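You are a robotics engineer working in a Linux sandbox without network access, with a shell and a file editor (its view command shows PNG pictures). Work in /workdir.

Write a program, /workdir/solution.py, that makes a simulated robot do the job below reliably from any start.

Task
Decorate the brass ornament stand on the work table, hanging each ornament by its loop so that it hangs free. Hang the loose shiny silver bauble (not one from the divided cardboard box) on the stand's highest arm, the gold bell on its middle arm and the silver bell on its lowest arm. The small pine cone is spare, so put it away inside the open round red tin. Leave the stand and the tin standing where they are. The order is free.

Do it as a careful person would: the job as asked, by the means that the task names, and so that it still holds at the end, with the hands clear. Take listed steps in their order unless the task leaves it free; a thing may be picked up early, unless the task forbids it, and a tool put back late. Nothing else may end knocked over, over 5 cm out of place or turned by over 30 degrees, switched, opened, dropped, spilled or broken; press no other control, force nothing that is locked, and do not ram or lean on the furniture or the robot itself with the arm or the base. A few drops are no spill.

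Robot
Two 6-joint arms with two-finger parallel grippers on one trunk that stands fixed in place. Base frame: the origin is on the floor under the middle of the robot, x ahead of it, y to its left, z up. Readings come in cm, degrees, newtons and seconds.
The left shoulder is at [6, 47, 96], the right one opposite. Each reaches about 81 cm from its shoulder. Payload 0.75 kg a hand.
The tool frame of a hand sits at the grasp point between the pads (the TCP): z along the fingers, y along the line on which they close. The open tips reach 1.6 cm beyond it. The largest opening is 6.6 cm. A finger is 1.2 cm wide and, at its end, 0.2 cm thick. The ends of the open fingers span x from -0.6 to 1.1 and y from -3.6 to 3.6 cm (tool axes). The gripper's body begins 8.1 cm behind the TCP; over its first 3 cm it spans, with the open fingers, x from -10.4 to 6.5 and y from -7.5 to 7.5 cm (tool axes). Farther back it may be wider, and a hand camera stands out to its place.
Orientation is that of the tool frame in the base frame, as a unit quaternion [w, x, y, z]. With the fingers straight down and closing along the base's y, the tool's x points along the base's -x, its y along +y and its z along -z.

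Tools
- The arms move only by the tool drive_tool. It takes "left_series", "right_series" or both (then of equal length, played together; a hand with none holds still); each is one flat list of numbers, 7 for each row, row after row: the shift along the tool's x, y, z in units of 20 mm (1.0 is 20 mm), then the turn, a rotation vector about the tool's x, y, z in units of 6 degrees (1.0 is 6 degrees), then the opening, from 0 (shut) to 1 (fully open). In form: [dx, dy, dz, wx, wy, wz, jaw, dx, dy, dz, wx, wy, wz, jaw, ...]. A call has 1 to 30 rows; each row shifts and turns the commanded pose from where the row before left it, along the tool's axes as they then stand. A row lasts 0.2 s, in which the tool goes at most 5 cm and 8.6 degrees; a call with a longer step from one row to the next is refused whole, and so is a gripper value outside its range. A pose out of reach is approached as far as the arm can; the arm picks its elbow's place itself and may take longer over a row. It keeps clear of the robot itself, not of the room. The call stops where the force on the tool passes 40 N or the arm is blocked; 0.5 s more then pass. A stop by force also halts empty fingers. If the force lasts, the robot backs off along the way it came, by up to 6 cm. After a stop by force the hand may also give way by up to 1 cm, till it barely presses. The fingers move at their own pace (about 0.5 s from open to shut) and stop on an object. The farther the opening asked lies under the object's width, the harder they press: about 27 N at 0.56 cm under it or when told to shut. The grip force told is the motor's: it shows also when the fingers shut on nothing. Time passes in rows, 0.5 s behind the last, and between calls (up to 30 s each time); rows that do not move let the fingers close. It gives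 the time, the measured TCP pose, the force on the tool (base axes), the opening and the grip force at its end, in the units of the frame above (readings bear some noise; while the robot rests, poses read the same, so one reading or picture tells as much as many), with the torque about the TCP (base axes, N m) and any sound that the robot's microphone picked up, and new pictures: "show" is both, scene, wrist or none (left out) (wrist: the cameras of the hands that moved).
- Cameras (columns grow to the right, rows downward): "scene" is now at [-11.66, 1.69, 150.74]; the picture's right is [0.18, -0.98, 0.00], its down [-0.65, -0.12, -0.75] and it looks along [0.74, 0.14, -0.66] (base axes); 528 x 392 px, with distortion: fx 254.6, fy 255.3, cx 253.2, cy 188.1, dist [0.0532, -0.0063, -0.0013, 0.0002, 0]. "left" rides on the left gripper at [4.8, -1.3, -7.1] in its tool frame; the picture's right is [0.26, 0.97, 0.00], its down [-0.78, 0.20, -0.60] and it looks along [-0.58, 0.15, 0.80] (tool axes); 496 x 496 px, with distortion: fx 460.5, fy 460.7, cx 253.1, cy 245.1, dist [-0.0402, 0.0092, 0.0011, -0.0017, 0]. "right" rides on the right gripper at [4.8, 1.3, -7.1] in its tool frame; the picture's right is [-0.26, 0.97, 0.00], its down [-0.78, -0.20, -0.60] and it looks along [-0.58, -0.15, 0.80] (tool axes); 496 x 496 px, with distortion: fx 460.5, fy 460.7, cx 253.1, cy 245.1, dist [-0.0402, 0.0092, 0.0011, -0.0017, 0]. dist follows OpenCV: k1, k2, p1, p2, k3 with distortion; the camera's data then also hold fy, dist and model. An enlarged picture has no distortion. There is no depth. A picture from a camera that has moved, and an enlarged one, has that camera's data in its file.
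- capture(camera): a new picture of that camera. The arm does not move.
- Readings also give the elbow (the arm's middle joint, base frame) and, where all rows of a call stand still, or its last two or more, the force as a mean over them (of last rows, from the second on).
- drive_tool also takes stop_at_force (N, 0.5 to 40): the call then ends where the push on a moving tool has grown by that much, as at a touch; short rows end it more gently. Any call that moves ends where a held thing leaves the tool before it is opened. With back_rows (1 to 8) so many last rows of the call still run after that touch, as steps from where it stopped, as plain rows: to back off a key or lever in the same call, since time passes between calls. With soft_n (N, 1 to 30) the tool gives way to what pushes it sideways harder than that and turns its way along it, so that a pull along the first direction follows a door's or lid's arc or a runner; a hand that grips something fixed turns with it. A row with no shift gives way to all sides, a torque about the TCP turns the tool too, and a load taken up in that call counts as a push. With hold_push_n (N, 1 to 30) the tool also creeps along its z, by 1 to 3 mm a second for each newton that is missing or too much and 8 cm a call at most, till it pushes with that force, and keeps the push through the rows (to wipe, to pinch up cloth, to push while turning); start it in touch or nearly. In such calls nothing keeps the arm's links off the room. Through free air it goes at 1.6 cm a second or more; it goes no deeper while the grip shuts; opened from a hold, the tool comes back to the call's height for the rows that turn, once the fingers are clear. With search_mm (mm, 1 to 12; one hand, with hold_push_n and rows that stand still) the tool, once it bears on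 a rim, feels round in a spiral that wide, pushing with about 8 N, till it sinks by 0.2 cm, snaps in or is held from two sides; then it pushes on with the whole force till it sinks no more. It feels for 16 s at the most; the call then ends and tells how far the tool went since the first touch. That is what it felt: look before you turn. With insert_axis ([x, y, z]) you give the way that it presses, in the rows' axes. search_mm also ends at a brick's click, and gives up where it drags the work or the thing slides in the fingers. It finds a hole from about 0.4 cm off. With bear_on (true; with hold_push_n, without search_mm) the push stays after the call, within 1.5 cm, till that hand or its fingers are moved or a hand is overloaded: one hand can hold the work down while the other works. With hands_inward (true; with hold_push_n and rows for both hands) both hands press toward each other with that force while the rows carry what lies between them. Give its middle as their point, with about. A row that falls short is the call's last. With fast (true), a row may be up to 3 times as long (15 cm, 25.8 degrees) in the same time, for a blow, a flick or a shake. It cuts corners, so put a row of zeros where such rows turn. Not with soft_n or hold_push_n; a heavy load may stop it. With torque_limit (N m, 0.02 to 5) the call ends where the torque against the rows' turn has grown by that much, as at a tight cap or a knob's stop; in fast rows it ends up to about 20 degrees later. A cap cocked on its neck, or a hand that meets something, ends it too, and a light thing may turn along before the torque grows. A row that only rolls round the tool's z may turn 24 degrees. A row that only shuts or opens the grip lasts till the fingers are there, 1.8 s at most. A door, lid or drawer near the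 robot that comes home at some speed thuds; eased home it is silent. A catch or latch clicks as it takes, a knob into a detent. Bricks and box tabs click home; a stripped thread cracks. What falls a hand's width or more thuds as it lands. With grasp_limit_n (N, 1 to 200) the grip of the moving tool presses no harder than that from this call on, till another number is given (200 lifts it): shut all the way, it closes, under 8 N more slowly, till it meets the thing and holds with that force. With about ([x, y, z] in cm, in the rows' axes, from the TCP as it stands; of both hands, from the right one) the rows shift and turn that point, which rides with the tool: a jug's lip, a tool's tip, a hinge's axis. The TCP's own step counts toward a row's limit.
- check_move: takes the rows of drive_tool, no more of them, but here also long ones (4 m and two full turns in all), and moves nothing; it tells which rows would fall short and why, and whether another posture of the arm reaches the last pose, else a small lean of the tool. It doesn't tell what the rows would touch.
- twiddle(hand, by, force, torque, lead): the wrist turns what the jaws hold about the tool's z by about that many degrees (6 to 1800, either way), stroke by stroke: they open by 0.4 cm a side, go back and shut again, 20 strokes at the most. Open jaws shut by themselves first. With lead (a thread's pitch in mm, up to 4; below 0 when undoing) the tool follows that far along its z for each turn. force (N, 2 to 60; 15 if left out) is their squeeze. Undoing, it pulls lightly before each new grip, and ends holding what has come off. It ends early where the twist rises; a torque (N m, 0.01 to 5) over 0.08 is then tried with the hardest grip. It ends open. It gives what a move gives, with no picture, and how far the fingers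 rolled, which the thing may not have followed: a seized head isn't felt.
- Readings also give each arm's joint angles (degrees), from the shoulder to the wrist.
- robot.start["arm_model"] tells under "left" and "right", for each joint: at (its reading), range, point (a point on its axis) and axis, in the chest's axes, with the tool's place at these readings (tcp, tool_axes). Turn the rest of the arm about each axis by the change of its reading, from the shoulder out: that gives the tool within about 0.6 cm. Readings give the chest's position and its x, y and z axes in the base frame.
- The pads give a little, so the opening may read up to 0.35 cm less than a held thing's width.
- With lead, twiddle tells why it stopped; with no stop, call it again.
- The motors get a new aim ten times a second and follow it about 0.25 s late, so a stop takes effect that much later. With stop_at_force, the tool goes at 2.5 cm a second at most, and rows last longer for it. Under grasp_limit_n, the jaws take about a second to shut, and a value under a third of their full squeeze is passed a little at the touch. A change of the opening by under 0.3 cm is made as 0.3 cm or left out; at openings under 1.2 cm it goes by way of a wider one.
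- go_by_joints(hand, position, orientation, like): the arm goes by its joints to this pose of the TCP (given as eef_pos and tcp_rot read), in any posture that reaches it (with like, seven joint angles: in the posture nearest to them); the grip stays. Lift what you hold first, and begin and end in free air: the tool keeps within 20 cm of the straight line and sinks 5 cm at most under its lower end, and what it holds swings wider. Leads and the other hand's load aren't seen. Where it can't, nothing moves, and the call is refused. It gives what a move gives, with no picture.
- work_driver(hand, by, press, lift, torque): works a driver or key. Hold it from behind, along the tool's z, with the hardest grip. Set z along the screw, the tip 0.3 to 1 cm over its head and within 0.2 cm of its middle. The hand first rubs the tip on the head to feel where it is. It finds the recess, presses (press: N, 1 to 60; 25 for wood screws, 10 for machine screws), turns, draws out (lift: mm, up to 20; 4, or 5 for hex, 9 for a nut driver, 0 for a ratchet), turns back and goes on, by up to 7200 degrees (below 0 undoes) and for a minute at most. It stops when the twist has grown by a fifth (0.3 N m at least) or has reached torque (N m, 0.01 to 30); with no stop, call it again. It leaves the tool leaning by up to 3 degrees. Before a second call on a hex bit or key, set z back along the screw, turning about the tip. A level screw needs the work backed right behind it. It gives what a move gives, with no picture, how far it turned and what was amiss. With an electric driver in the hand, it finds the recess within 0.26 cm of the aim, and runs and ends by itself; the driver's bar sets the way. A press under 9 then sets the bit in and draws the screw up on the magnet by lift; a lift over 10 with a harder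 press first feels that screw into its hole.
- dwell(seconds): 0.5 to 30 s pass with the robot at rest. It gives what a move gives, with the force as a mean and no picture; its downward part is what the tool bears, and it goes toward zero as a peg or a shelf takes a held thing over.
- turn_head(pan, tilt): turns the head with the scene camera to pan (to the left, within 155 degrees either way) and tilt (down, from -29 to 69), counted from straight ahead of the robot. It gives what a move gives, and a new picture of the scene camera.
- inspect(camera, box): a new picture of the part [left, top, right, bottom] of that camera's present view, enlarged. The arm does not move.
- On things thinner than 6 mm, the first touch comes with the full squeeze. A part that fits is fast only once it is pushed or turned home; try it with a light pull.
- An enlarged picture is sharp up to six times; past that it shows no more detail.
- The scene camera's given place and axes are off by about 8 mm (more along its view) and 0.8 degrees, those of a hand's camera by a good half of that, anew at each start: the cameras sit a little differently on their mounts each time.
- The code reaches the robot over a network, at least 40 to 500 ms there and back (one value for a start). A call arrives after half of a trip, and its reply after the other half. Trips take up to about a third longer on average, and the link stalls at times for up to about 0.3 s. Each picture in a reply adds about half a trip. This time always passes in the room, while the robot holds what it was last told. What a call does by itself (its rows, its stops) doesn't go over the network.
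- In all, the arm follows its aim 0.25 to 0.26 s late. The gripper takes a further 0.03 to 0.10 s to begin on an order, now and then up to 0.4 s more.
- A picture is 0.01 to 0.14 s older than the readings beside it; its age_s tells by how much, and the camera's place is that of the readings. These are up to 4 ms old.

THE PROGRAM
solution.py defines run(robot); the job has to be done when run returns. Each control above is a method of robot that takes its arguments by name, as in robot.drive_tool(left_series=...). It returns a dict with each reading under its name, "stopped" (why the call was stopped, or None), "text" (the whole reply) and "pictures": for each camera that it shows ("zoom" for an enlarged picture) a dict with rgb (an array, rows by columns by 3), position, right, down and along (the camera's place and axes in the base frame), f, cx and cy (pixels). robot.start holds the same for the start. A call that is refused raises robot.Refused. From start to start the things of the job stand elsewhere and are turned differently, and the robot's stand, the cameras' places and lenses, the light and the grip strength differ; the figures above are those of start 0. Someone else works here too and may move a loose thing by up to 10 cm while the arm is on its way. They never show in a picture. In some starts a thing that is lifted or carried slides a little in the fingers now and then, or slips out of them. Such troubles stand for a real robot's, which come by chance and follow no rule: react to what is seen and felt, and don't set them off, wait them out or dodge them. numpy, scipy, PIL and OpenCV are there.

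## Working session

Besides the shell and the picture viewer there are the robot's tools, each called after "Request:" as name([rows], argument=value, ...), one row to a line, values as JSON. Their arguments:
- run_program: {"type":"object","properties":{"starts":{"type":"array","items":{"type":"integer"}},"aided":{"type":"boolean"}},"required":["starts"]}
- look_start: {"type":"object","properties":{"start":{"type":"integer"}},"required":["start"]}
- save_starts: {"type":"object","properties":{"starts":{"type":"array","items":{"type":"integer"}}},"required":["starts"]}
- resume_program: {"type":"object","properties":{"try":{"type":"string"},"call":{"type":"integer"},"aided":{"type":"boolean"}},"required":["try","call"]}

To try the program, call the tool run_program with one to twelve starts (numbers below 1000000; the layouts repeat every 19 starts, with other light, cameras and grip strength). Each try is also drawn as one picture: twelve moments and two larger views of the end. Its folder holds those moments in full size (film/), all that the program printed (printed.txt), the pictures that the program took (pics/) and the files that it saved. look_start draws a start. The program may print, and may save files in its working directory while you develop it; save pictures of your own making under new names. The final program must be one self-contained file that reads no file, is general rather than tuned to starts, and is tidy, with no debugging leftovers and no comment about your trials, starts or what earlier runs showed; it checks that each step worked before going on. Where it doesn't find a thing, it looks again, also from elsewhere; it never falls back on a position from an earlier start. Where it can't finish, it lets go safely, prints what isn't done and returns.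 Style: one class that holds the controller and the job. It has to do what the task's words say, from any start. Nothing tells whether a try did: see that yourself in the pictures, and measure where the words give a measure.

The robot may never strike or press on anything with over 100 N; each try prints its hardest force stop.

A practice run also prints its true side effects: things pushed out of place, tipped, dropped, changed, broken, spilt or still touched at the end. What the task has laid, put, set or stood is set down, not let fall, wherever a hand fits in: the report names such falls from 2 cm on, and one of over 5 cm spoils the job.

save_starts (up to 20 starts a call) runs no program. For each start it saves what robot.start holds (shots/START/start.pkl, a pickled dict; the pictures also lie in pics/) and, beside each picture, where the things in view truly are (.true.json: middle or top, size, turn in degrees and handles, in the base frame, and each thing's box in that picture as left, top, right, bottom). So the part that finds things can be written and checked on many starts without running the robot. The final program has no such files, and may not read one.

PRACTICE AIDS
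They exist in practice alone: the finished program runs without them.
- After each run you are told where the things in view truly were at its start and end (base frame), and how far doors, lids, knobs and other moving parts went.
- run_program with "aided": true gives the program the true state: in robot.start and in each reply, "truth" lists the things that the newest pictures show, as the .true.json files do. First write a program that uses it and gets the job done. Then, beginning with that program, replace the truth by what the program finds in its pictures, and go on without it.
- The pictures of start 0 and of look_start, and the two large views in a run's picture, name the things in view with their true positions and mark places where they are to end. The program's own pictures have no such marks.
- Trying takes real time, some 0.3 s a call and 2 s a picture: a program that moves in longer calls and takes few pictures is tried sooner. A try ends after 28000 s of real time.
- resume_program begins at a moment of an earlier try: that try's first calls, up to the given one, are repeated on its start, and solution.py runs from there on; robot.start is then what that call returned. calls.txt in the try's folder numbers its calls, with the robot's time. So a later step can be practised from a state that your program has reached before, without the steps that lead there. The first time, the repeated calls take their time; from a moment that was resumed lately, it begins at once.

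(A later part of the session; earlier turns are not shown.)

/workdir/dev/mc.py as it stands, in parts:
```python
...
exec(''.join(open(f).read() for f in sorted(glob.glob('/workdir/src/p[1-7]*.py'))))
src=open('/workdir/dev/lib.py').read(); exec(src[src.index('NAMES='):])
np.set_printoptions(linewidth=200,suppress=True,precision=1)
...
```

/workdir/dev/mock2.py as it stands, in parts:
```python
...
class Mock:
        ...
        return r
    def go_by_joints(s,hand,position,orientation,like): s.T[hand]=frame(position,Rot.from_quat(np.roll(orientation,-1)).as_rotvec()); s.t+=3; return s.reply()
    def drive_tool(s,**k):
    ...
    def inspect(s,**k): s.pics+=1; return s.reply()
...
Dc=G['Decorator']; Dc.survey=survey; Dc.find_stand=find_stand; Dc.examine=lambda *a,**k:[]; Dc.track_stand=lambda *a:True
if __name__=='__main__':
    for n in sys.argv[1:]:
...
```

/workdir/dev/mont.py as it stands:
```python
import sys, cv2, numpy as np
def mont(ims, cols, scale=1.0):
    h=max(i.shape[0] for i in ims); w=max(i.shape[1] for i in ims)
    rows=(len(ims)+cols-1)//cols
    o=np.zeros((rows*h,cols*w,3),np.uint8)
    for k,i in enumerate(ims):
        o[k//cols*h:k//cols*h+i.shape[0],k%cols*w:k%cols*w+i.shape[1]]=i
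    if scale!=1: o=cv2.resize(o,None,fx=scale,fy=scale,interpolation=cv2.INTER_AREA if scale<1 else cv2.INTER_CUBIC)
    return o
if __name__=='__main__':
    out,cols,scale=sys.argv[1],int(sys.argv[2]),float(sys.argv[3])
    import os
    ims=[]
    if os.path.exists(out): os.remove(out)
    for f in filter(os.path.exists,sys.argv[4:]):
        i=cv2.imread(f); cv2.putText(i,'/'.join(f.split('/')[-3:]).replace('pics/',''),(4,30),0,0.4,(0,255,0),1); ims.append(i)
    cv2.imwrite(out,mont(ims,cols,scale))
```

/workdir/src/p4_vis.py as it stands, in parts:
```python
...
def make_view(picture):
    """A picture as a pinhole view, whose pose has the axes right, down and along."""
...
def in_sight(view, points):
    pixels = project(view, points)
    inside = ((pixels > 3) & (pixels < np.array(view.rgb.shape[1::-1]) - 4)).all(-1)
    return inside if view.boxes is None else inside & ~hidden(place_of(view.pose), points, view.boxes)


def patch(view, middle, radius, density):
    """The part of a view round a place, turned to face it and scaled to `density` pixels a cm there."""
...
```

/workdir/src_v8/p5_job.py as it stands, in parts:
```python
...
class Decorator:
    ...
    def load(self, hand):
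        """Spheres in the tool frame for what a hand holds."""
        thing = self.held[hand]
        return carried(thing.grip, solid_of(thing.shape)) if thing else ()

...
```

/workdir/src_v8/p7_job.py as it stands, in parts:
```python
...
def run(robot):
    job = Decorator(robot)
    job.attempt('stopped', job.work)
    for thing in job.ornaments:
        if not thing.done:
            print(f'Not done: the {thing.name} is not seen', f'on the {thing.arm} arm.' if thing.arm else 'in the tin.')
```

Request:
run_program(starts=[189,190,191,192,193,194,195,196,197,198,199,200], aided=false)

```text
start 189: the program ran to its end; ended at 451 s after 172 calls; force stops 0; side effects: none; picture: runs/023_start189/film.png
truly, at the start (base frame, cm): shiny silver bauble middle [76.4, 28.3, 78.1], turned 135.0 degrees; top arm of the stand top [55.9, 10.6, 109.2], turned -135.0 degrees; gold bell ornament middle [65.1, 19.8, 80.6], turned 135.0 degrees; middle arm of the stand top [63.2, 12.2, 102.2], turned 160.0 degrees; silver bell ornament middle [46.0, 0.7, 80.6], turned 135.0 degrees; low arm of the stand top [54.2, 3.3, 96.2], turned -70.0 degrees; pine cone ornament middle [45.5, -11.8, 81.0], turned 53.0 degrees; round tin middle [57.1, -16.7, 78.7], turned 103.0 degrees
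truly, at the end (base frame, cm): shiny silver bauble middle [55.3, 11.2, 104.2], turned 54.0 degrees; top arm of the stand top [55.9, 10.6, 109.2], turned -135.0 degrees; gold bell ornament middle [63.4, 12.7, 98.0], turned 120.0 degrees; middle arm of the stand top [63.2, 12.2, 102.2], turned 160.0 degrees; silver bell ornament middle [53.5, 3.0, 92.0], turned 126.0 degrees; low arm of the stand top [54.2, 3.3, 96.2], turned -70.0 degrees; pine cone ornament middle [56.9, -16.5, 81.4], turned 61.0 degrees; round tin middle [57.1, -16.7, 78.7], turned 103.0 degrees
truly, parts that move: right back drawer slides from 0 (shut) to 320 (open) mm: 0 at the start, 0 to 0 on the way, 0 at the end
silver bell: the silver bell is not where it was

start 190: the program ran to its end; ended at 400 s after 148 calls; force stops 0; side effects: none; picture: runs/023_start190/film.png
truly, at the start (base frame, cm): shiny silver bauble middle [69.3, 21.3, 78.1], turned 135.0 degrees; top arm of the stand top [48.8, 3.5, 109.2], turned -135.0 degrees; gold bell ornament middle [56.9, 15.7, 80.6], turned 132.0 degrees; middle arm of the stand top [56.1, 5.2, 102.2], turned 160.0 degrees; silver bell ornament middle [38.9, -6.4, 80.6], turned 135.0 degrees; low arm of the stand top [47.2, -3.8, 96.2], turned -70.0 degrees; pine cone ornament middle [36.3, -13.1, 81.0], turned -46.0 degrees; round tin middle [59.0, -19.5, 78.7], turned -41.0 degrees
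truly, at the end (base frame, cm): shiny silver bauble middle [48.2, 4.2, 104.2], turned 54.0 degrees; top arm of the stand top [48.8, 3.5, 109.2], turned -135.0 degrees; gold bell ornament middle [56.5, 6.1, 98.0], turned 146.0 degrees; middle arm of the stand top [56.1, 5.2, 102.2], turned 160.0 degrees; silver bell ornament middle [47.2, -3.6, 92.2], turned 127.0 degrees; low arm of the stand top [47.2, -3.8, 96.2], turned -70.0 degrees; pine cone ornament middle [58.6, -19.7, 81.4], turned -105.0 degrees; round tin middle [59.0, -19.5, 78.7], turned -41.0 degrees
truly, parts that move: right back drawer slides from 0 (shut) to 320 (open) mm: 0 at the start, 0 to 0 on the way, 0 at the end

start 191: the program ran to its end; ended at 524 s after 203 calls; force stops 0; side effects: none; picture: runs/023_start191/film.png
truly, at the start (base frame, cm): shiny silver bauble middle [76.4, 28.3, 78.1], turned 135.0 degrees; top arm of the stand top [55.9, 10.6, 109.2], turned -135.0 degrees; gold bell ornament middle [69.2, 18.5, 80.6], turned 126.0 degrees; middle arm of the stand top [63.2, 12.2, 102.2], turned 160.0 degrees; silver bell ornament middle [46.0, 0.7, 80.6], turned 135.0 degrees; low arm of the stand top [54.2, 3.3, 96.2], turned -70.0 degrees; pine cone ornament middle [48.5, -7.6, 81.0], turned -40.0 degrees; round tin middle [68.0, -15.4, 78.7], turned 118.0 degrees
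truly, at the end (base frame, cm): shiny silver bauble middle [55.2, 11.2, 104.2], turned 32.0 degrees; top arm of the stand top [55.9, 10.6, 109.2], turned -135.0 degrees; gold bell ornament middle [63.2, 12.3, 98.0], turned 120.0 degrees; middle arm of the stand top [63.2, 12.2, 102.2], turned 160.0 degrees; silver bell ornament middle [54.1, 3.2, 92.0], turned 115.0 degrees; low arm of the stand top [54.2, 3.3, 96.2], turned -70.0 degrees; pine cone ornament middle [69.6, -11.9, 81.2], turned -70.0 degrees; round tin middle [68.0, -15.4, 78.7], turned 118.0 degrees
truly, parts that move: right back drawer slides from 0 (shut) to 320 (open) mm: 0 at the start, 0 to 0 on the way, 0 at the end
gold bell: its place is out of reach with this grip

start 192: the program ran to its end; ended at 567 s after 214 calls; force stops 0; side effects: none; picture: runs/023_start192/film.png
truly, at the start (base frame, cm): shiny silver bauble middle [76.4, 28.3, 78.1], turned 135.0 degrees; top arm of the stand top [55.9, 10.6, 109.2], turned -135.0 degrees; gold bell ornament middle [65.1, 19.8, 80.6], turned 135.0 degrees; middle arm of the stand top [63.2, 12.2, 102.2], turned 160.0 degrees; silver bell ornament middle [48.1, -2.0, 80.6], turned -50.0 degrees; low arm of the stand top [54.2, 3.3, 96.2], turned -70.0 degrees; pine cone ornament middle [43.8, -9.9, 81.0], turned 135.0 degrees; round tin middle [56.7, -21.8, 78.7], turned 140.0 degrees
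truly, at the end (base frame, cm): shiny silver bauble middle [55.5, 11.0, 104.2], turned 37.0 degrees; top arm of the stand top [56.0, 10.6, 109.2], turned -136.0 degrees; gold bell ornament middle [63.6, 12.9, 98.0], turned 154.0 degrees; middle arm of the stand top [63.3, 12.2, 102.2], turned 159.0 degrees; silver bell ornament middle [53.2, 2.9, 92.0], turned -43.0 degrees; low arm of the stand top [54.3, 3.3, 96.2], turned -71.0 degrees; pine cone ornament middle [56.6, -21.5, 81.4], turned 114.0 degrees; round tin middle [56.7, -21.8, 78.7], turned 140.0 degrees
truly, parts that move: right back drawer slides from 0 (shut) to 320 (open) mm: 0 at the start, 0 to 0 on the way, 0 at the end
gold bell: the left arm stopped: stopped in row 6 (left hand): the held thing left the tool; the commanded pose is now the measured one

start 193: the program ran to its end; ended at 574 s after 174 calls; force stops 0; side effects: none; picture: runs/023_start193/film.png
truly, at the start (base frame, cm): shiny silver bauble middle [69.3, 21.3, 78.1], turned 135.0 degrees; top arm of the stand top [48.8, 3.5, 109.2], turned -135.0 degrees; gold bell ornament middle [58.0, 12.7, 80.6], turned 135.0 degrees; middle arm of the stand top [56.1, 5.2, 102.2], turned 160.0 degrees; silver bell ornament middle [39.2, -8.4, 80.6], turned -116.0 degrees; low arm of the stand top [47.2, -3.8, 96.2], turned -70.0 degrees; pine cone ornament middle [35.9, -17.0, 81.0], turned -51.0 degrees; round tin middle [53.3, -24.6, 78.7], turned -95.0 degrees; brass ornament stand middle [52.5, -0.2, 95.2], turned -45.0 degrees
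truly, at the end (base frame, cm): shiny silver bauble middle [48.0, 4.3, 104.3], turned 20.0 degrees; top arm of the stand top [48.8, 3.5, 109.2], turned -135.0 degrees; gold bell ornament middle [56.5, 6.0, 98.0], turned 129.0 degrees; middle arm of the stand top [56.1, 5.2, 102.2], turned 160.0 degrees; silver bell ornament middle [46.9, -3.9, 92.0], turned -71.0 degrees; low arm of the stand top [47.2, -3.8, 96.2], turned -70.0 degrees; pine cone ornament middle [53.5, -24.5, 81.4], turned -75.0 degrees; round tin middle [53.3, -24.6, 78.7], turned -95.0 degrees
truly, parts that move: right back drawer slides from 0 (shut) to 320 (open) mm: 0 at the start, 0 to 0 on the way, 0 at the end
silver bell: the silver bell is not where it was

start 194: the program ran to its end; ended at 404 s after 152 calls; force stops 0; side effects: none; picture: runs/023_start194/film.png
truly, at the start (base frame, cm): shiny silver bauble middle [72.9, 24.8, 78.1], turned 135.0 degrees; top arm of the stand top [52.3, 7.1, 109.2], turned -135.0 degrees; gold bell ornament middle [64.7, 15.9, 80.6], turned -50.0 degrees; middle arm of the stand top [59.7, 8.7, 102.2], turned 160.0 degrees; silver bell ornament middle [44.1, -6.2, 80.6], turned 170.0 degrees; low arm of the stand top [50.7, -0.3, 96.2], turned -70.0 degrees; pine cone ornament middle [40.3, -13.4, 81.0], turned 135.0 degrees; round tin middle [51.3, -21.0, 78.7], turned 50.0 degrees
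truly, at the end (base frame, cm): shiny silver bauble middle [51.9, 7.5, 104.2], turned 38.0 degrees; top arm of the stand top [52.3, 7.1, 109.2], turned -135.0 degrees; gold bell ornament middle [59.9, 9.3, 98.0], turned -29.0 degrees; middle arm of the stand top [59.7, 8.7, 102.2], turned 160.0 degrees; silver bell ornament middle [50.8, -0.3, 92.0], turned 90.0 degrees; low arm of the stand top [50.7, -0.3, 96.2], turned -70.0 degrees; pine cone ornament middle [51.3, -20.8, 81.4], turned 113.0 degrees; round tin middle [51.3, -21.0, 78.7], turned 50.0 degrees
truly, parts that move: right back drawer slides from 0 (shut) to 320 (open) mm: 0 at the start, 0 to 0 on the way, 0 at the end

start 195: the program ran to its end; ended at 632 s after 232 calls; force stops 0; side effects: none; picture: runs/023_start195/film.png
truly, at the start (base frame, cm): shiny silver bauble middle [69.3, 21.3, 78.1], turned 135.0 degrees; top arm of the stand top [48.8, 3.5, 109.2], turned -135.0 degrees; gold bell ornament middle [58.0, 12.7, 80.6], turned 135.0 degrees; middle arm of the stand top [56.1, 5.2, 102.2], turned 160.0 degrees; silver bell ornament middle [38.5, -7.2, 80.6], turned 68.0 degrees; low arm of the stand top [47.2, -3.8, 96.2], turned -70.0 degrees; pine cone ornament middle [34.9, -14.4, 81.0], turned -133.0 degrees; round tin middle [47.7, -24.0, 78.7], turned 11.0 degrees; brass ornament stand middle [52.5, -0.2, 95.2], turned -45.0 degrees
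truly, at the end (base frame, cm): shiny silver bauble middle [48.2, 4.1, 104.2], turned 44.0 degrees; top arm of the stand top [48.8, 3.5, 109.2], turned -135.0 degrees; gold bell ornament middle [56.4, 5.9, 98.0], turned 128.0 degrees; middle arm of the stand top [56.1, 5.2, 102.2], turned 160.0 degrees; silver bell ornament middle [47.0, -3.8, 92.1], turned 109.0 degrees; low arm of the stand top [47.2, -3.8, 96.2], turned -70.0 degrees; pine cone ornament middle [46.4, -22.7, 80.2], turned 11.0 degrees; round tin middle [47.7, -24.0, 78.7], turned 11.0 degrees
truly, parts that move: right back drawer slides from 0 (shut) to 320 (open) mm: 0 at the start, 0 to 0 on the way, 0 at the end
silver bauble: it is not in the fingers
pine cone: the right arm stopped: stopped in row 9 (right hand): the held thing left the tool; the commanded pose is now the measured one

start 196: the program ran to its end; ended at 414 s after 152 calls; force stops 0; side effects: none; picture: runs/023_start196/film.png
truly, at the start (base frame, cm): shiny silver bauble middle [65.8, 17.7, 78.1], turned 135.0 degrees; top arm of the stand top [45.3, 0.0, 109.2], turned -135.0 degrees; gold bell ornament middle [54.4, 9.2, 80.6], turned 135.0 degrees; middle arm of the stand top [52.6, 1.6, 102.2], turned 160.0 degrees; silver bell ornament middle [35.4, -9.9, 80.6], turned 135.0 degrees; low arm of the stand top [43.6, -7.3, 96.2], turned -70.0 degrees; pine cone ornament middle [30.5, -19.0, 81.0], turned -37.0 degrees; round tin middle [43.1, -26.0, 78.7], turned -7.0 degrees; brass ornament stand middle [49.0, -3.7, 95.2], turned -45.0 degrees
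truly, at the end (base frame, cm): shiny silver bauble middle [44.4, 0.8, 104.2], turned 44.0 degrees; top arm of the stand top [45.3, 0.0, 109.2], turned -135.0 degrees; gold bell ornament middle [52.8, 2.2, 98.0], turned 130.0 degrees; middle arm of the stand top [52.6, 1.6, 102.2], turned 160.0 degrees; silver bell ornament middle [43.2, -7.5, 92.0], turned 118.0 degrees; low arm of the stand top [43.6, -7.3, 96.2], turned -70.0 degrees; pine cone ornament middle [42.9, -25.8, 81.4], turned -44.0 degrees; round tin middle [43.1, -26.0, 78.7], turned -7.0 degrees
truly, parts that move: right back drawer slides from 0 (shut) to 320 (open) mm: 0 at the start, 0 to 0 on the way, 0 at the end

start 197: the program ran to its end; ended at 445 s after 159 calls; force stops 0; side effects: none; picture: runs/023_start197/film.png
truly, at the start (base frame, cm): shiny silver bauble middle [76.4, 28.3, 78.1], turned 135.0 degrees; top arm of the stand top [55.9, 10.6, 109.2], turned -135.0 degrees; gold bell ornament middle [65.1, 19.8, 80.6], turned 135.0 degrees; middle arm of the stand top [63.2, 12.2, 102.2], turned 160.0 degrees; silver bell ornament middle [45.8, -1.1, 80.6], turned -170.0 degrees; low arm of the stand top [54.2, 3.3, 96.2], turned -70.0 degrees; pine cone ornament middle [42.0, -9.1, 81.0], turned -30.0 degrees; round tin middle [65.1, -22.3, 78.7], turned 35.0 degrees
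truly, at the end (base frame, cm): shiny silver bauble middle [55.0, 11.4, 104.2], turned 55.0 degrees; top arm of the stand top [55.9, 10.6, 109.2], turned -135.0 degrees; gold bell ornament middle [63.3, 12.6, 98.0], turned 143.0 degrees; middle arm of the stand top [63.2, 12.2, 102.2], turned 160.0 degrees; silver bell ornament middle [53.6, 3.0, 92.0], turned 125.0 degrees; low arm of the stand top [54.2, 3.3, 96.2], turned -70.0 degrees; pine cone ornament middle [65.0, -22.2, 81.4], turned -45.0 degrees; round tin middle [65.1, -22.3, 78.7], turned 35.0 degrees
truly, parts that move: right back drawer slides from 0 (shut) to 320 (open) mm: 0 at the start, 0 to 0 on the way, 0 at the end

start 198: the program ran to its end; ended at 448 s after 160 calls; force stops 0; side effects: none; picture: runs/023_start198/film.png
truly, at the start (base frame, cm): shiny silver bauble middle [76.4, 28.3, 78.1], turned 135.0 degrees; top arm of the stand top [55.9, 10.6, 109.2], turned -135.0 degrees; gold bell ornament middle [65.1, 22.6, 80.6], turned -129.0 degrees; middle arm of the stand top [63.2, 12.2, 102.2], turned 160.0 degrees; silver bell ornament middle [46.0, 0.7, 80.6], turned 135.0 degrees; low arm of the stand top [54.2, 3.3, 96.2], turned -70.0 degrees; pine cone ornament middle [48.2, -6.9, 81.0], turned -119.0 degrees; round tin middle [65.3, -16.8, 78.7], turned 83.0 degrees
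truly, at the end (base frame, cm): shiny silver bauble middle [55.2, 11.2, 104.2], turned 43.0 degrees; top arm of the stand top [55.9, 10.6, 109.2], turned -135.0 degrees; gold bell ornament middle [63.6, 13.3, 98.0], turned 169.0 degrees; middle arm of the stand top [63.2, 12.2, 102.2], turned 160.0 degrees; silver bell ornament middle [53.2, 2.9, 92.0], turned 138.0 degrees; low arm of the stand top [54.2, 3.3, 96.2], turned -70.0 degrees; pine cone ornament middle [65.2, -16.6, 81.4], turned -152.0 degrees; round tin middle [65.2, -16.7, 78.7], turned 83.0 degrees
truly, parts that move: right back drawer slides from 0 (shut) to 320 (open) mm: 0 at the start, 0 to 0 on the way, 0 at the end

start 199: the program ran to its end; ended at 403 s after 151 calls; force stops 0; side effects: none; picture: runs/023_start199/film.png
truly, at the start (base frame, cm): shiny silver bauble middle [69.3, 21.3, 78.1], turned 135.0 degrees; top arm of the stand top [48.8, 3.5, 109.2], turned -135.0 degrees; gold bell ornament middle [58.0, 12.7, 80.6], turned 135.0 degrees; middle arm of the stand top [56.1, 5.2, 102.2], turned 160.0 degrees; silver bell ornament middle [39.0, -8.6, 80.6], turned 29.0 degrees; low arm of the stand top [47.2, -3.8, 96.2], turned -70.0 degrees; pine cone ornament middle [35.4, -15.0, 81.0], turned -48.0 degrees; round tin middle [55.6, -20.6, 78.7], turned 53.0 degrees
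truly, at the end (base frame, cm): shiny silver bauble middle [48.2, 4.2, 104.3], turned 22.0 degrees; top arm of the stand top [48.8, 3.5, 109.2], turned -135.0 degrees; gold bell ornament middle [56.5, 6.2, 98.0], turned 130.0 degrees; middle arm of the stand top [56.1, 5.2, 102.2], turned 160.0 degrees; silver bell ornament middle [47.5, -3.7, 92.0], turned 84.0 degrees; low arm of the stand top [47.2, -3.8, 96.2], turned -70.0 degrees; pine cone ornament middle [55.4, -20.3, 81.4], turned -86.0 degrees; round tin middle [55.6, -20.6, 78.7], turned 53.0 degrees
truly, parts that move: right back drawer slides from 0 (shut) to 320 (open) mm: 0 at the start, 0 to 0 on the way, 0 at the end

start 200: the program ran to its end; ended at 456 s after 180 calls; force stops 0; side effects: none; picture: runs/023_start200/film.png
truly, at the start (base frame, cm): shiny silver bauble middle [76.4, 28.3, 78.1], turned 135.0 degrees; top arm of the stand top [55.9, 10.6, 109.2], turned -135.0 degrees; gold bell ornament middle [66.4, 20.3, 80.6], turned 126.0 degrees; middle arm of the stand top [63.2, 12.2, 102.2], turned 160.0 degrees; silver bell ornament middle [47.3, -3.3, 80.6], turned -123.0 degrees; low arm of the stand top [54.2, 3.3, 96.2], turned -70.0 degrees; pine cone ornament middle [47.9, -14.4, 81.0], turned 142.0 degrees; round tin middle [59.4, -23.8, 78.7], turned 70.0 degrees
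truly, at the end (base frame, cm): shiny silver bauble middle [55.2, 11.2, 104.2], turned 54.0 degrees; top arm of the stand top [55.9, 10.6, 109.2], turned -135.0 degrees; gold bell ornament middle [63.2, 12.4, 98.0], turned 136.0 degrees; middle arm of the stand top [63.2, 12.2, 102.2], turned 160.0 degrees; silver bell ornament middle [54.1, 3.3, 92.0], turned -72.0 degrees; low arm of the stand top [54.2, 3.3, 96.2], turned -70.0 degrees; pine cone ornament middle [59.5, -23.9, 81.4], turned 136.0 degrees; round tin middle [59.4, -23.8, 78.7], turned 70.0 degrees
truly, parts that move: right back drawer slides from 0 (shut) to 320 (open) mm: 0 at the start, 0 to 0 on the way, 0 at the end
```

View /workdir/runs/023_start191/film.png

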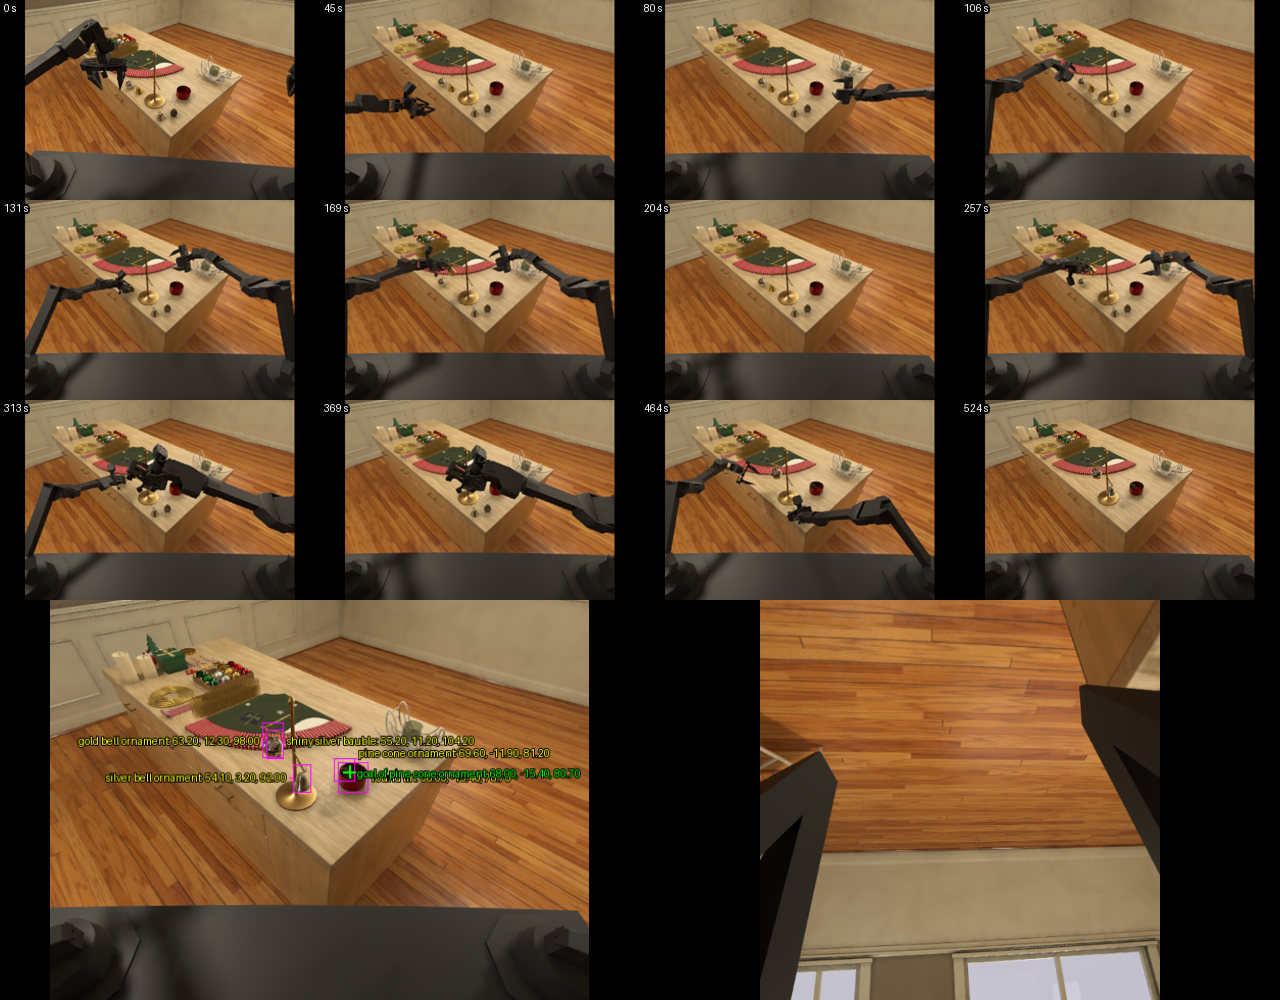

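```bash
cd /workdir; ls runs/023_start191 runs/023_start191/film; ls runs/023_start191/pics | grep png | tr '\n' ' '; echo; cut -c1-150 runs/023_start191/calls.txt | sed -n 105,165p
```

```text
runs/023_start191:
calls.txt
film
film.png
pics
printed.txt
solution.py

runs/023_start191/film:
00_0s.png
01_45s.png
02_80s.png
03_106s.png
04_131s.png
05_169s.png
06_204s.png
07_257s.png
08_313s.png
09_369s.png
10_464s.png
11_524s.png
000_left.png 000_right.png 000_scene.png 003_scene.png 004_zoom.png 005_zoom.png 006_zoom.png 007_zoom.png 010_left.png 012_left.png 015_left.png 019_right.png 022_right.png 027_right.png 032_zoom.png 033_zoom.png 034_zoom.png 035_zoom.png 039_left.png 046_left.png 048_left.png 053_right.png 056_right.png 057_zoom.png 060_right.png 061_zoom.png 064_right.png 065_zoom.png 067_right.png 085_zoom.png 086_zoom.png 087_zoom.png 088_zoom.png 091_left.png 098_left.png 104_left.png 108_right.png 111_right.png 112_zoom.png 114_right.png 123_zoom.png 124_zoom.png 125_zoom.png 126_zoom.png 129_left.png 133_left.png 137_left.png 141_right.png 146_right.png 147_zoom.png 149_right.png 150_zoom.png 154_right.png 163_zoom.png 164_zoom.png 165_zoom.png 166_zoom.png 169_right.png 171_right.png 173_right.png 179_zoom.png 180_right.png 182_zoom.png 183_right.png 189_zoom.png 190_zoom.png 191_zoom.png 192_zoom.png 196_right.png 200_right.png 203_right.png 210_left.png 212_left.png 214_left.png 218_left.png 227_zoom.png 228_zoom.png 229_zoom.png 230_zoom.png 231_zoom.png 232_zoom.png 233_zoom.png 234_zoom.png 237_left.png 
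105 302.7 s drive_tool
106 309.6 s drive_tool
107 310.4 s drive_tool
108 310.5 s capture
109 312.8 s drive_tool
110 314.2 s drive_tool
111 314.2 s capture
112 318.0 s drive_tool
113 320.1 s drive_tool
114 322.8 s drive_tool
115 322.9 s capture
116 330.4 s drive_tool
117 337.1 s drive_tool
118 339.9 s drive_tool
119 340.0 s capture
120 340.3 s inspect
121 343.1 s drive_tool
122 343.2 s capture
123 343.5 s inspect
124 346.6 s drive_tool
125 350.4 s drive_tool
126 350.5 s capture
127 353.4 s drive_tool
128 355.2 s drive_tool
129 358.8 s drive_tool
130 365.7 s drive_tool
131 369.3 s drive_tool
132 375.9 s drive_tool
133 376.7 s drive_tool
134 376.8 s inspect
135 376.9 s inspect
136 377.0 s inspect
137 377.2 s inspect
138 388.8 s drive_tool
139 388.9 s capture
140 395.9 s drive_tool
141 396.0 s capture
142 398.3 s drive_tool
143 398.4 s capture
144 401.5 s drive_tool
145 404.3 s drive_tool
146 406.9 s drive_tool
147 410.8 s drive_tool
148 410.9 s inspect
149 411.0 s capture
150 412.7 s drive_tool
151 412.8 s inspect
152 413.0 s capture
153 416.7 s drive_tool
154 418.7 s drive_tool
155 422.5 s drive_tool
156 428.5 s drive_tool
157 430.5 s drive_tool
158 430.6 s inspect
159 430.7 s inspect
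160 430.9 s inspect
161 431.0 s inspect
162 439.9 s drive_tool
163 441.3 s drive_tool
164 441.4 s capture
165 448.7 s drive_tool
```

```bash
cd /workdir && cat > v/crop.py <<'EOF'
exec(open('/workdir/dev/lib.py').read())
def pic(run,name):
    j=json.load(open(f'/workdir/runs/{run}/pics/{name}.json')); return j
def crop(run,names,place,rad=9,dens=22):
    out=[]
    for n in names:
        try: j=pic(run,n)
        except Exception as e: print(n,e); continue
        if 'position' not in j: j=next(v for v in j.values() if isinstance(v,dict) and 'position' in v)
        j=dict(j,rgb=cv2.imread(f'/workdir/runs/{run}/pics/{n}.png')[...,::-1])
        v=make_view(j)
        if not in_sight(v,np.array(place,float)): continue
        p=patch(v,np.array(place,float),rad,dens); im=np.clip(p.rgb,0,255).astype(np.uint8)[...,::-1].copy()
        cv2.putText(im,run[4:]+' '+n,(3,14),0,.5,(0,255,0),1); out.append(im)
    return out
if __name__=='__main__':
    import os
    ims=crop('023_start191',['179_zoom','180_right','182_zoom','183_right']+['%d_zoom'%i for i in (189,190,191,192,231,232,233,234)],[68,-15.4,81])
    z=sorted(f[:-4] for f in os.listdir('/workdir/runs/023_start195/pics') if f.endswith('zoom.png'))
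    ims+=crop('023_start195',z[-4:],[47.7,-24,80])
    while len(ims)%4: ims.append(0*ims[0])
    cv2.imwrite('/workdir/v/a.png',np.vstack([np.hstack(ims[i:i+4]) for i in range(0,len(ims),4)]))
EOF
cat runs/023_start191/pics/183_right.json | head -c 600; python3 v/crop.py
```

```text
{"position": [61.62, -21.98, 90.05], "right": [-0.6235, 0.7415, 0.2481], "down": [0.2, -0.1554, 0.9674], "along": [0.7558, 0.6527, -0.0514], "f": 460.5, "cx": 253.1, "cy": 245.1, "fy": 460.7, "dist": [-0.0402, 0.0092, 0.0011, -0.0017, 0], "model": "radial", "age_s": 0.042}
```

View /workdir/v/a.png

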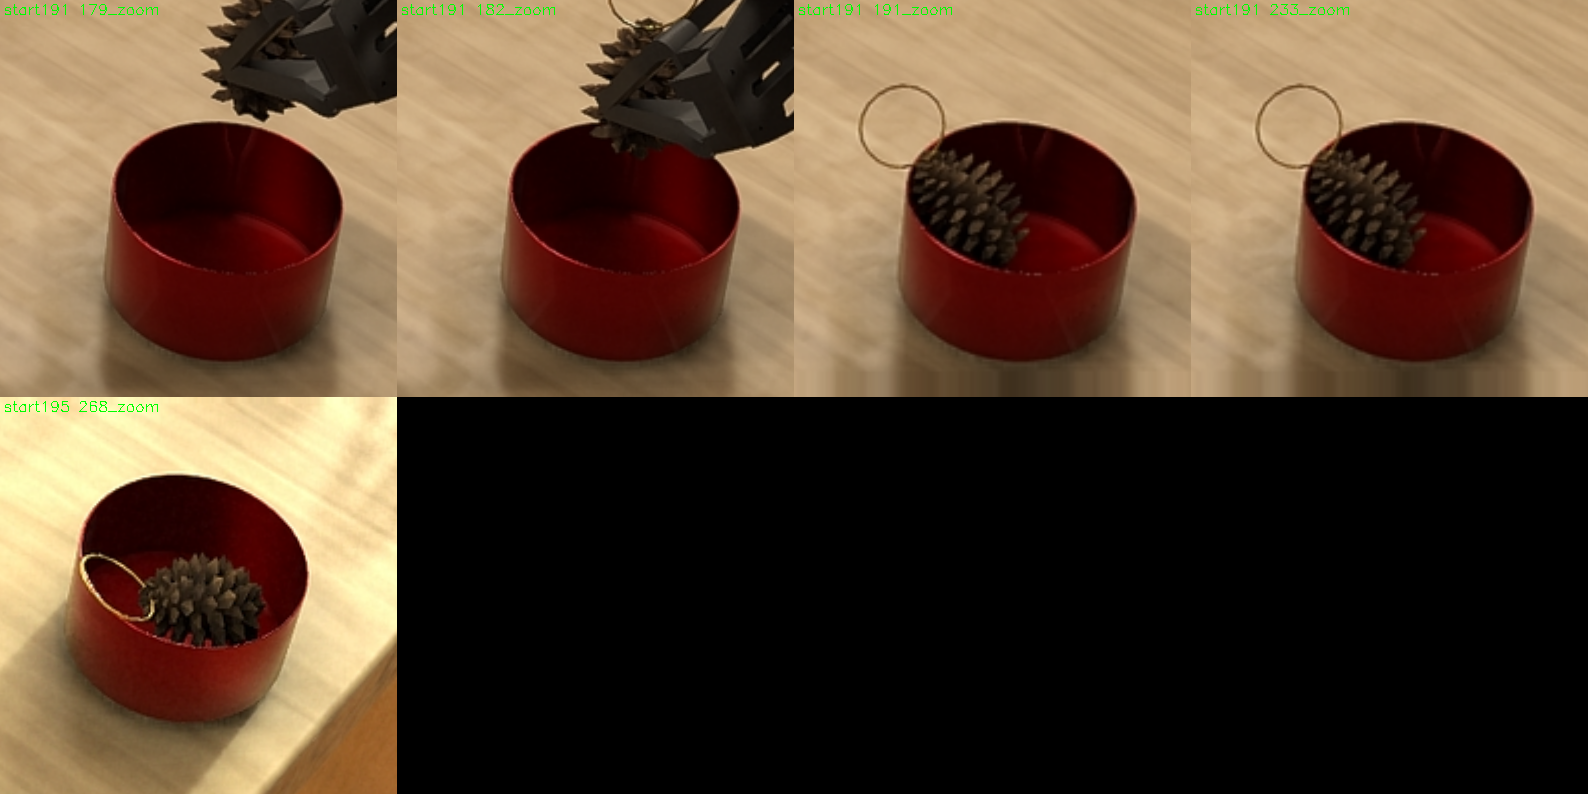

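```bash
cd /workdir && cp solution.py dev/solution_tidy_v9.py && cp -r src src_v9 && cat > solution.py <<'EOF'
import numpy as np
from scipy.spatial.transform import Rotation as R
def show(tag, r):
    t={o['name']:o for o in r.get('truth') or []}
    print(tag, 'tcp', r['right_eef_pos'], 'z', R.from_quat(np.roll(r['right_tcp_rot'],-1)).as_matrix()[:,2].round(2), 'y', R.from_quat(np.roll(r['right_tcp_rot'],-1)).as_matrix()[:,1].round(2), 'w', r['right_gripper_width'])
    for n in ('pine cone ornament','round tin'):
        if n in t: print('   ', n, {k:t[n][k] for k in ('centre','yaw','tilt')})
def run(robot):
    r=robot.drive_tool(right_series=[0,0,0,0,0,0,0], show='scene'); show('held', r)
    robot.inspect(camera='scene', box=[280,150,370,217])
    r=robot.drive_tool(right_series=[0,0,0,0,0,0,5.6/6.6]*6, show='scene'); show('open', r)
    robot.inspect(camera='scene', box=[280,150,370,217])
    r=robot.drive_tool(right_series=[0,0,-0.3,0,0,0,5.6/6.6]*11, show='scene'); show('back', r)
    robot.inspect(camera='scene', box=[280,150,370,217])
EOF
```

```text
(no output)
```

Request:
resume_program(try="runs/023_start191", call=153, aided=true)

```text
start 191: the program ran to its end; ended at 423 s after 6 calls; force stops 0; side effects: none; picture: runs/024_start191/film.png
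truly, at the start (base frame, cm): shiny silver bauble middle [76.4, 28.3, 78.1], turned 135.0 degrees; top arm of the stand top [55.9, 10.6, 109.2], turned -135.0 degrees; gold bell ornament middle [69.2, 18.5, 80.6], turned 126.0 degrees; middle arm of the stand top [63.2, 12.2, 102.2], turned 160.0 degrees; silver bell ornament middle [46.0, 0.7, 80.6], turned 135.0 degrees; low arm of the stand top [54.2, 3.3, 96.2], turned -70.0 degrees; pine cone ornament middle [48.5, -7.6, 81.0], turned -40.0 degrees; round tin middle [68.0, -15.4, 78.7], turned 118.0 degrees
truly, at the end (base frame, cm): shiny silver bauble middle [55.2, 11.2, 104.2], turned 32.0 degrees; top arm of the stand top [55.9, 10.6, 109.2], turned -135.0 degrees; gold bell ornament middle [63.2, 12.3, 98.0], turned 120.0 degrees; middle arm of the stand top [63.2, 12.2, 102.2], turned 160.0 degrees; silver bell ornament middle [46.0, 0.7, 80.6], turned 135.0 degrees; low arm of the stand top [54.2, 3.3, 96.2], turned -70.0 degrees; pine cone ornament middle [66.3, -16.7, 81.4], turned -87.0 degrees; round tin middle [66.4, -16.9, 78.7], turned 119.0 degrees; brass ornament stand middle [59.6, 6.9, 95.2], turned -45.0 degrees; glass candle cup middle [92.1, -42.3, 82.1], turned 135.0 degrees; wire sleigh middle [90.8, -43.5, 83.7], turned 135.0 degrees
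truly, parts that move: right back drawer slides from 0 (shut) to 320 (open) mm: 0 at the start, 0 to 0 on the way, 0 at the end
held tcp [67.98, -16.27, 83.36] z [ 0.48  0.62 -0.62] y [-0.76  0.64  0.05] w 4.29
    pine cone ornament {'centre': [67.9, -15.3, 83.8], 'yaw': -88.0, 'tilt': 1}
    round tin {'centre': [68.0, -15.4, 78.7], 'yaw': 118.0, 'tilt': 0}
open tcp [67.92, -16.25, 83.1] z [ 0.48  0.62 -0.62] y [-0.77  0.64  0.05] w 5.59
    pine cone ornament {'centre': [67.9, -15.2, 81.4], 'yaw': -87.0, 'tilt': 0}
    round tin {'centre': [68.0, -15.4, 78.7], 'yaw': 118.0, 'tilt': 0}
back tcp [64.49, -20.33, 84.63] z [ 0.46  0.61 -0.65] y [-0.76  0.65  0.07] w 5.59
    pine cone ornament {'centre': [66.3, -16.7, 81.4], 'yaw': -87.0, 'tilt': 0}
    round tin {'centre': [66.4, -16.9, 78.7], 'yaw': 119.0, 'tilt': 0}
```

```bash
cd /workdir && cp dev/solution_tidy_v9.py solution.py && cat dev/mock2.py | head -90; grep -h "plan pine cone" runs/02[12]_start*/log.txt | awk '{$1="";$2=""; print}' | cut -c1-200 | awk 'NR%2==0' | head -30
```

```text
"""kinematic mock with a fake locate, to test logic and planning"""
import sys,pickle,json,time,os,numpy as np,runpy
from scipy.spatial.transform import Rotation as Rot
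os.makedirs('/tmp/mock',exist_ok=True); os.chdir('/tmp/mock')
G={}; exec(compile(open('/workdir/solution.py').read(),'solution.py','exec'),G); D=G['Data']; frame=G['frame']; inv=np.linalg.inv
class Mock:
    class Refused(Exception): pass
    def __init__(s,n):
        s.start=pickle.load(open(f'/workdir/shots/{n}/start.pkl','rb')); s.truth=json.load(open(f'/workdir/shots/{n}/pics/000_scene.true.json'))['things']
        L=json.load(open('/workdir/dev/layouts.json'))[str(n)]; s.start['truth']=L
        s.T={h:frame(s.start[h+'_eef_pos'],Rot.from_quat(np.roll(s.start[h+'_tcp_rot'],-1)).as_rotvec()) for h in('left','right')}; s.w=dict(left=6.6,right=6.6); s.n=s.t=s.pics=0
    def reply(s):
        r=dict(s.start); r.pop('truth'); r['pictures']=dict(r['pictures'],zoom=r['pictures']['scene']); s.n+=1; r['clock']=s.t
        for h,T in s.T.items():
            r[h+'_eef_pos']=list(T[:3,3]); r[h+'_tcp_rot']=list(np.roll(Rot.from_matrix(T[:3,:3]).as_quat(),1)); r[h+'_gripper_width']=s.w[h]
        return r
    def go_by_joints(s,hand,position,orientation,like): s.T[hand]=frame(position,Rot.from_quat(np.roll(orientation,-1)).as_rotvec()); s.t+=3; return s.reply()
    def drive_tool(s,**k):
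        for h in s.T:
            if h+'_series' in k:
                a=np.array(k[h+'_series']).reshape(-1,7); assert 1<=len(a)<=30; s.t+=len(a)*.2+.7
                for r in a:
                    assert np.linalg.norm(r[:3])<=2.5 and np.linalg.norm(r[3:6])*6<=8.6 and 0<=r[6]<=1,r
                    s.T[h]=s.T[h]@frame(r[:3]*2,np.radians(r[3:6]*6))
                j=G['_J'][0]; near=min((t for t in j.ornaments if t.pose is not None),key=lambda t:np.linalg.norm(t.pose[:3,3]-s.T[h][:3,3]),default=None)
                if a[-1,6]>0: s.w[h]=a[-1,6]*6.6
                elif not j.held[h]: s.w[h]=np.mean(near.shape.widths)
        return s.reply()
    def inspect(s,**k): s.pics+=1; return s.reply()
    capture=inspect
    def __getattr__(s,n): return lambda **k: s.reply()
def fake(views,shape,guesses,reach,density,dev,expected=None,tries=4):
    pose=guesses[0] if expected is None else expected
    pts=G['apply'](pose,G['outline'](shape,G['apply'](inv(pose),views[0].pose[:3,3]))[0]); seen=G['in_sight'](views[0],pts).mean()
    G['log']('  seen %.2f'%seen,sys._getframe(1).f_code.co_name,len(views))
    return D(pose=pose,covariance=np.eye(6)*1e-4,shape=shape,share=.8,wire_share=.8,wire_seen=1,seen=seen if views[0].camera!='scene' else 1,score=.8)
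G['locate']=fake
G['locate_resting']=lambda view,shape,spot,*a: fake([view],shape,[min((t.pose for t in G['_J'][0].things if t.pose is not None),key=lambda p:np.linalg.norm(G['apply'](p,shape.middle)[:2]-spot[:2]))],0,0,0)
def find_stand(self):
    T=self.truth; S=T['stand']; self.state[G['STAND_POSE']]=[*S[:3,3],G['spin_of'](S)[2]]; self.stand_found=True
    for t in self.things: t.pose=T[t.name]
    exec(os.environ.get('SETUP',''),G,dict(j=self))
def survey(self,things):
    for t in self.things:
        if t.placed: t.done=True
Dc=G['Decorator']; Dc.survey=survey; Dc.find_stand=find_stand; Dc.examine=lambda *a,**k:[]; Dc.track_stand=lambda *a:True
if __name__=='__main__':
    for n in sys.argv[1:]:
        m=Mock(int(n)); t=time.time(); G['log']('=====',n); G['run'](m); print('mock',n,'calls',m.n,'pics',m.pics,'sim s',round(m.t),'cpu',round(time.time()-t,1),[t.name for t in G['_J'][0].ornaments if not t.done],flush=True)
  plan pine cone right True cost 9.3 | pick head 55 pitch 70 yz -0.01 xz -0.35 | goal head 39 pitch 70 yz 0.00 xz -0.34 tilt 0 hold [ 0. -0. 3.4] q [ 39. 50. 65. 7. 47. -27.] [ 26. 48. 64. 5. 50. -22.
  plan pine cone right True cost 7.5 | pick head 106 pitch 80 yz 0.01 xz -0.17 | goal head 93 pitch 80 yz 0.00 xz -0.17 tilt 0 hold [0.1 0.1 3.4] q [ 45. 36. 91. 13. 46. -64.] [ 22. 37. 84. 13. 52. -7
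  plan pine cone right True cost 7.6 | pick head 100 pitch 79 yz -0.01 xz -0.19 | goal head 72 pitch 80 yz 0.00 xz -0.17 tilt 0 hold [ 0.1 -0.1 3.4] q [ 42. 30. 102. 14. 43. -69.] [ 19. 41. 78. 10. 55
  plan pine cone right True cost 8.6 | pick head 62 pitch 80 yz 0.00 xz -0.18 | goal head 30 pitch 80 yz 0.00 xz -0.17 tilt 0 hold [ 0.1 -0.1 3.4] q [ 48. 41. 80. -2. 50. -21.] [32. 52. 56. -5. 63. -3
  plan pine cone right True cost 8.4 | pick head 33 pitch 80 yz 0.01 xz -0.17 | goal head 36 pitch 80 yz 0.00 xz -0.17 tilt 0 hold [ 0.1 -0.1 3.4] q [42. 40. 82. -1. 47. 17.] [30. 51. 57. 3. 61. -5.] 
  plan pine cone right True cost 9.6 | pick head 89 pitch 79 yz 0.01 xz -0.19 | goal head 27 pitch 80 yz 0.00 xz -0.17 tilt 0 hold [ 0.1 -0.1 3.4] q [ 45. 31. 100. 11. 42. -48.] [28. 54. 54. -1. 64. 0
  plan pine cone right True cost 16.7 | pick head 80 pitch 40 yz 0.00 xz -0.77 | goal head 54 pitch 40 yz 0.00 xz -0.77 tilt 0 hold [-0.3 -0.1 4.3] q [ 30. 42. 92. 81. 36. -112.] [ 19. 58. 55. 54. 33.
  plan pine cone right True cost 16.6 | pick head 65 pitch 50 yz 0.00 xz -0.65 | goal head 30 pitch 50 yz 0.00 xz -0.64 tilt 0 hold [-0.1 0.2 4.3] q [ 33. 42. 86. 55. 25. -74.] [26. 56. 53. 7. 30. -6.
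  plan pine cone right True cost 7.3 | pick head 89 pitch 79 yz 0.01 xz -0.18 | goal head 57 pitch 80 yz 0.00 xz -0.17 tilt 0 hold [ 0.1 -0.1 3.4] q [ 42. 42. 79. 9. 51. -51.] [ 25. 47. 67. 5. 57. -36
  plan pine cone right True cost 7.9 | pick head 112 pitch 79 yz 0.01 xz -0.19 | goal head 81 pitch 80 yz 0.00 xz -0.17 tilt 0 hold [ 0.1 -0.1 3.4] q [ 39. 28. 104. 14. 48. -83.] [ 22. 42. 75. 9. 60. 
  plan pine cone right True cost 7.2 | pick head 99 pitch 79 yz -0.01 xz -0.18 | goal head 81 pitch 80 yz 0.00 xz -0.17 tilt 0 hold [ 0.1 -0.1 3.4] q [ 42. 34. 93. 11. 46. -64.] [ 28. 39. 81. 8. 53. -
  plan pine cone NONE [ 38.93 -10. 78.56] [-0.01 0.98 -0.19]
  plan pine cone NONE [ 38.93 -10.01 78.45] [-0.01 0.98 -0.18]
  plan pine cone right False cost 11.2 | pick head 11 pitch 86 yz 0.07 xz 0.01 | goal head 35 pitch 86 yz 0.07 xz 0.01 tilt 99 hold [ 0.3 -0.5 2.4] q [ 52. 42. 79. -5. 54. 145.] [ 47. 39. 85. -3. 51. 
  plan pine cone right False cost 11.0 | pick head -58 pitch 50 yz -0.09 xz 0.64 | goal head 72 pitch 30 yz 0.00 xz -0.87 tilt 0 hold [ 0.2 -0.3 3.3] q [ 61. 56. 62. -36. 83. -39.] [ 36. 36. 120. 128.
  plan pine cone right True cost 7.4 | pick head 83 pitch 80 yz 0.00 xz -0.18 | goal head 72 pitch 80 yz 0.00 xz -0.17 tilt 0 hold [-0.1 0.1 3.4] q [ 46. 36. 89. 7. 45. -38.] [ 29. 38. 82. 7. 51. -45.
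  plan pine cone right True cost 7.4 | pick head 102 pitch 79 yz -0.00 xz -0.19 | goal head 108 pitch 80 yz 0.00 xz -0.17 tilt 0 hold [0.1 0.1 3.4] q [ 42. 29. 104. 18. 45. -68.] [ 23. 36. 87. 16. 60.
  plan pine cone right True cost 7.4 | pick head 97 pitch 79 yz 0.01 xz -0.19 | goal head 87 pitch 80 yz 0.00 xz -0.17 tilt 0 hold [ 0.1 -0.1 3.4] q [ 46. 20. 120. 12. 35. -59.] [ 27. 27. 104. 10. 45.
  plan pine cone right True cost 7.3 | pick head 97 pitch 79 yz 0.01 xz -0.19 | goal head 72 pitch 80 yz 0.00 xz -0.17 tilt 0 hold [ 0.1 -0.1 3.4] q [ 46. 20. 120. 13. 34. -59.] [ 28. 25. 107. 9. 41. 
  plan pine cone right True cost 11.0 | pick head 18 pitch 60 yz 0.00 xz -0.50 | goal head 3 pitch 60 yz 0.00 xz -0.50 tilt 0 hold [0.1 0.1 3.4] q [ 51. 35. 97. -37. 29. 62.] [ 26. 52. 60. -17. 44. 32
  plan pine cone right True cost 45.2 | pick head 32 pitch 78 yz 0.04 xz -0.21 | goal head 6 pitch 25 yz 0.07 xz -0.90 tilt 45 hold [0.5 0.4 2.8] q [44. 53. 58. -4. 59. 29.] [ 35. 54. 79. -118. 31. 14
  plan pine cone right True cost 12.7 | pick head 68 pitch 60 yz -0.00 xz -0.51 | goal head 30 pitch 60 yz 0.00 xz -0.50 tilt 0 hold [-0.1 0. 3.4] q [ 39. 43. 82. 27. 32. -46.] [27. 57. 50. 1. 45. 0.]
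  plan pine cone right True cost 8.0 | pick head 93 pitch 79 yz 0.00 xz -0.18 | goal head 54 pitch 80 yz 0.00 xz -0.17 tilt 0 hold [ 0.1 -0.1 3.4] q [ 44. 28. 104. 12. 43. -56.] [ 26. 47. 65. 5. 61. -
  plan pine cone right True cost 7.6 | pick head -4 pitch 80 yz -0.00 xz -0.18 | goal head -9 pitch 80 yz 0.00 xz -0.17 tilt 0 hold [-0.1 -0.1 3.4] q [ 42. 42. 78. -13. 51. 52.] [ 27. 50. 60. -10. 60.
  plan pine cone right True cost 7.5 | pick head 94 pitch 80 yz 0.01 xz -0.18 | goal head 84 pitch 80 yz 0.00 xz -0.17 tilt 0 hold [0.1 0.1 3.4] q [ 44. 46. 71. 7. 56. -54.] [ 23. 50. 61. 7. 64. -67.]
  plan pine cone right True cost 7.8 | pick head 106 pitch 80 yz -0.00 xz -0.17 | goal head 63 pitch 80 yz 0.00 xz -0.17 tilt 0 hold [0.1 0.1 3.4] q [ 42. 35. 92. 15. 48. -69.] [ 18. 49. 62. 11. 61. -
  plan pine cone right True cost 7.6 | pick head 165 pitch 81 yz -0.01 xz -0.16 | goal head 117 pitch 80 yz 0.00 xz -0.17 tilt 0 hold [-0.1 0.1 3.4] q [ 41. 28. 105. 9. 52. -131.] [ 18. 38. 83. 11. 61
  plan pine cone right True cost 9.3 | pick head 64 pitch 70 yz -0.02 xz -0.34 | goal head 39 pitch 70 yz 0.00 xz -0.34 tilt 0 hold [ 0. -0. 3.4] q [ 38. 51. 63. 11. 51. -41.] [ 26. 48. 64. 5. 50. -22
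  plan pine cone right True cost 7.5 | pick head 104 pitch 80 yz -0.01 xz -0.18 | goal head 108 pitch 80 yz 0.00 xz -0.17 tilt 0 hold [0.1 0.1 3.4] q [ 45. 35. 91. 13. 45. -68.] [ 22. 39. 81. 13. 56. 
  plan pine cone right True cost 7.6 | pick head 27 pitch 79 yz 0.01 xz -0.18 | goal head 18 pitch 80 yz 0.00 xz -0.17 tilt 0 hold [-0.1 -0.1 3.4] q [ 48. 28. 105. -6. 37. 27.] [22. 39. 82. -0. 49. 4.
```

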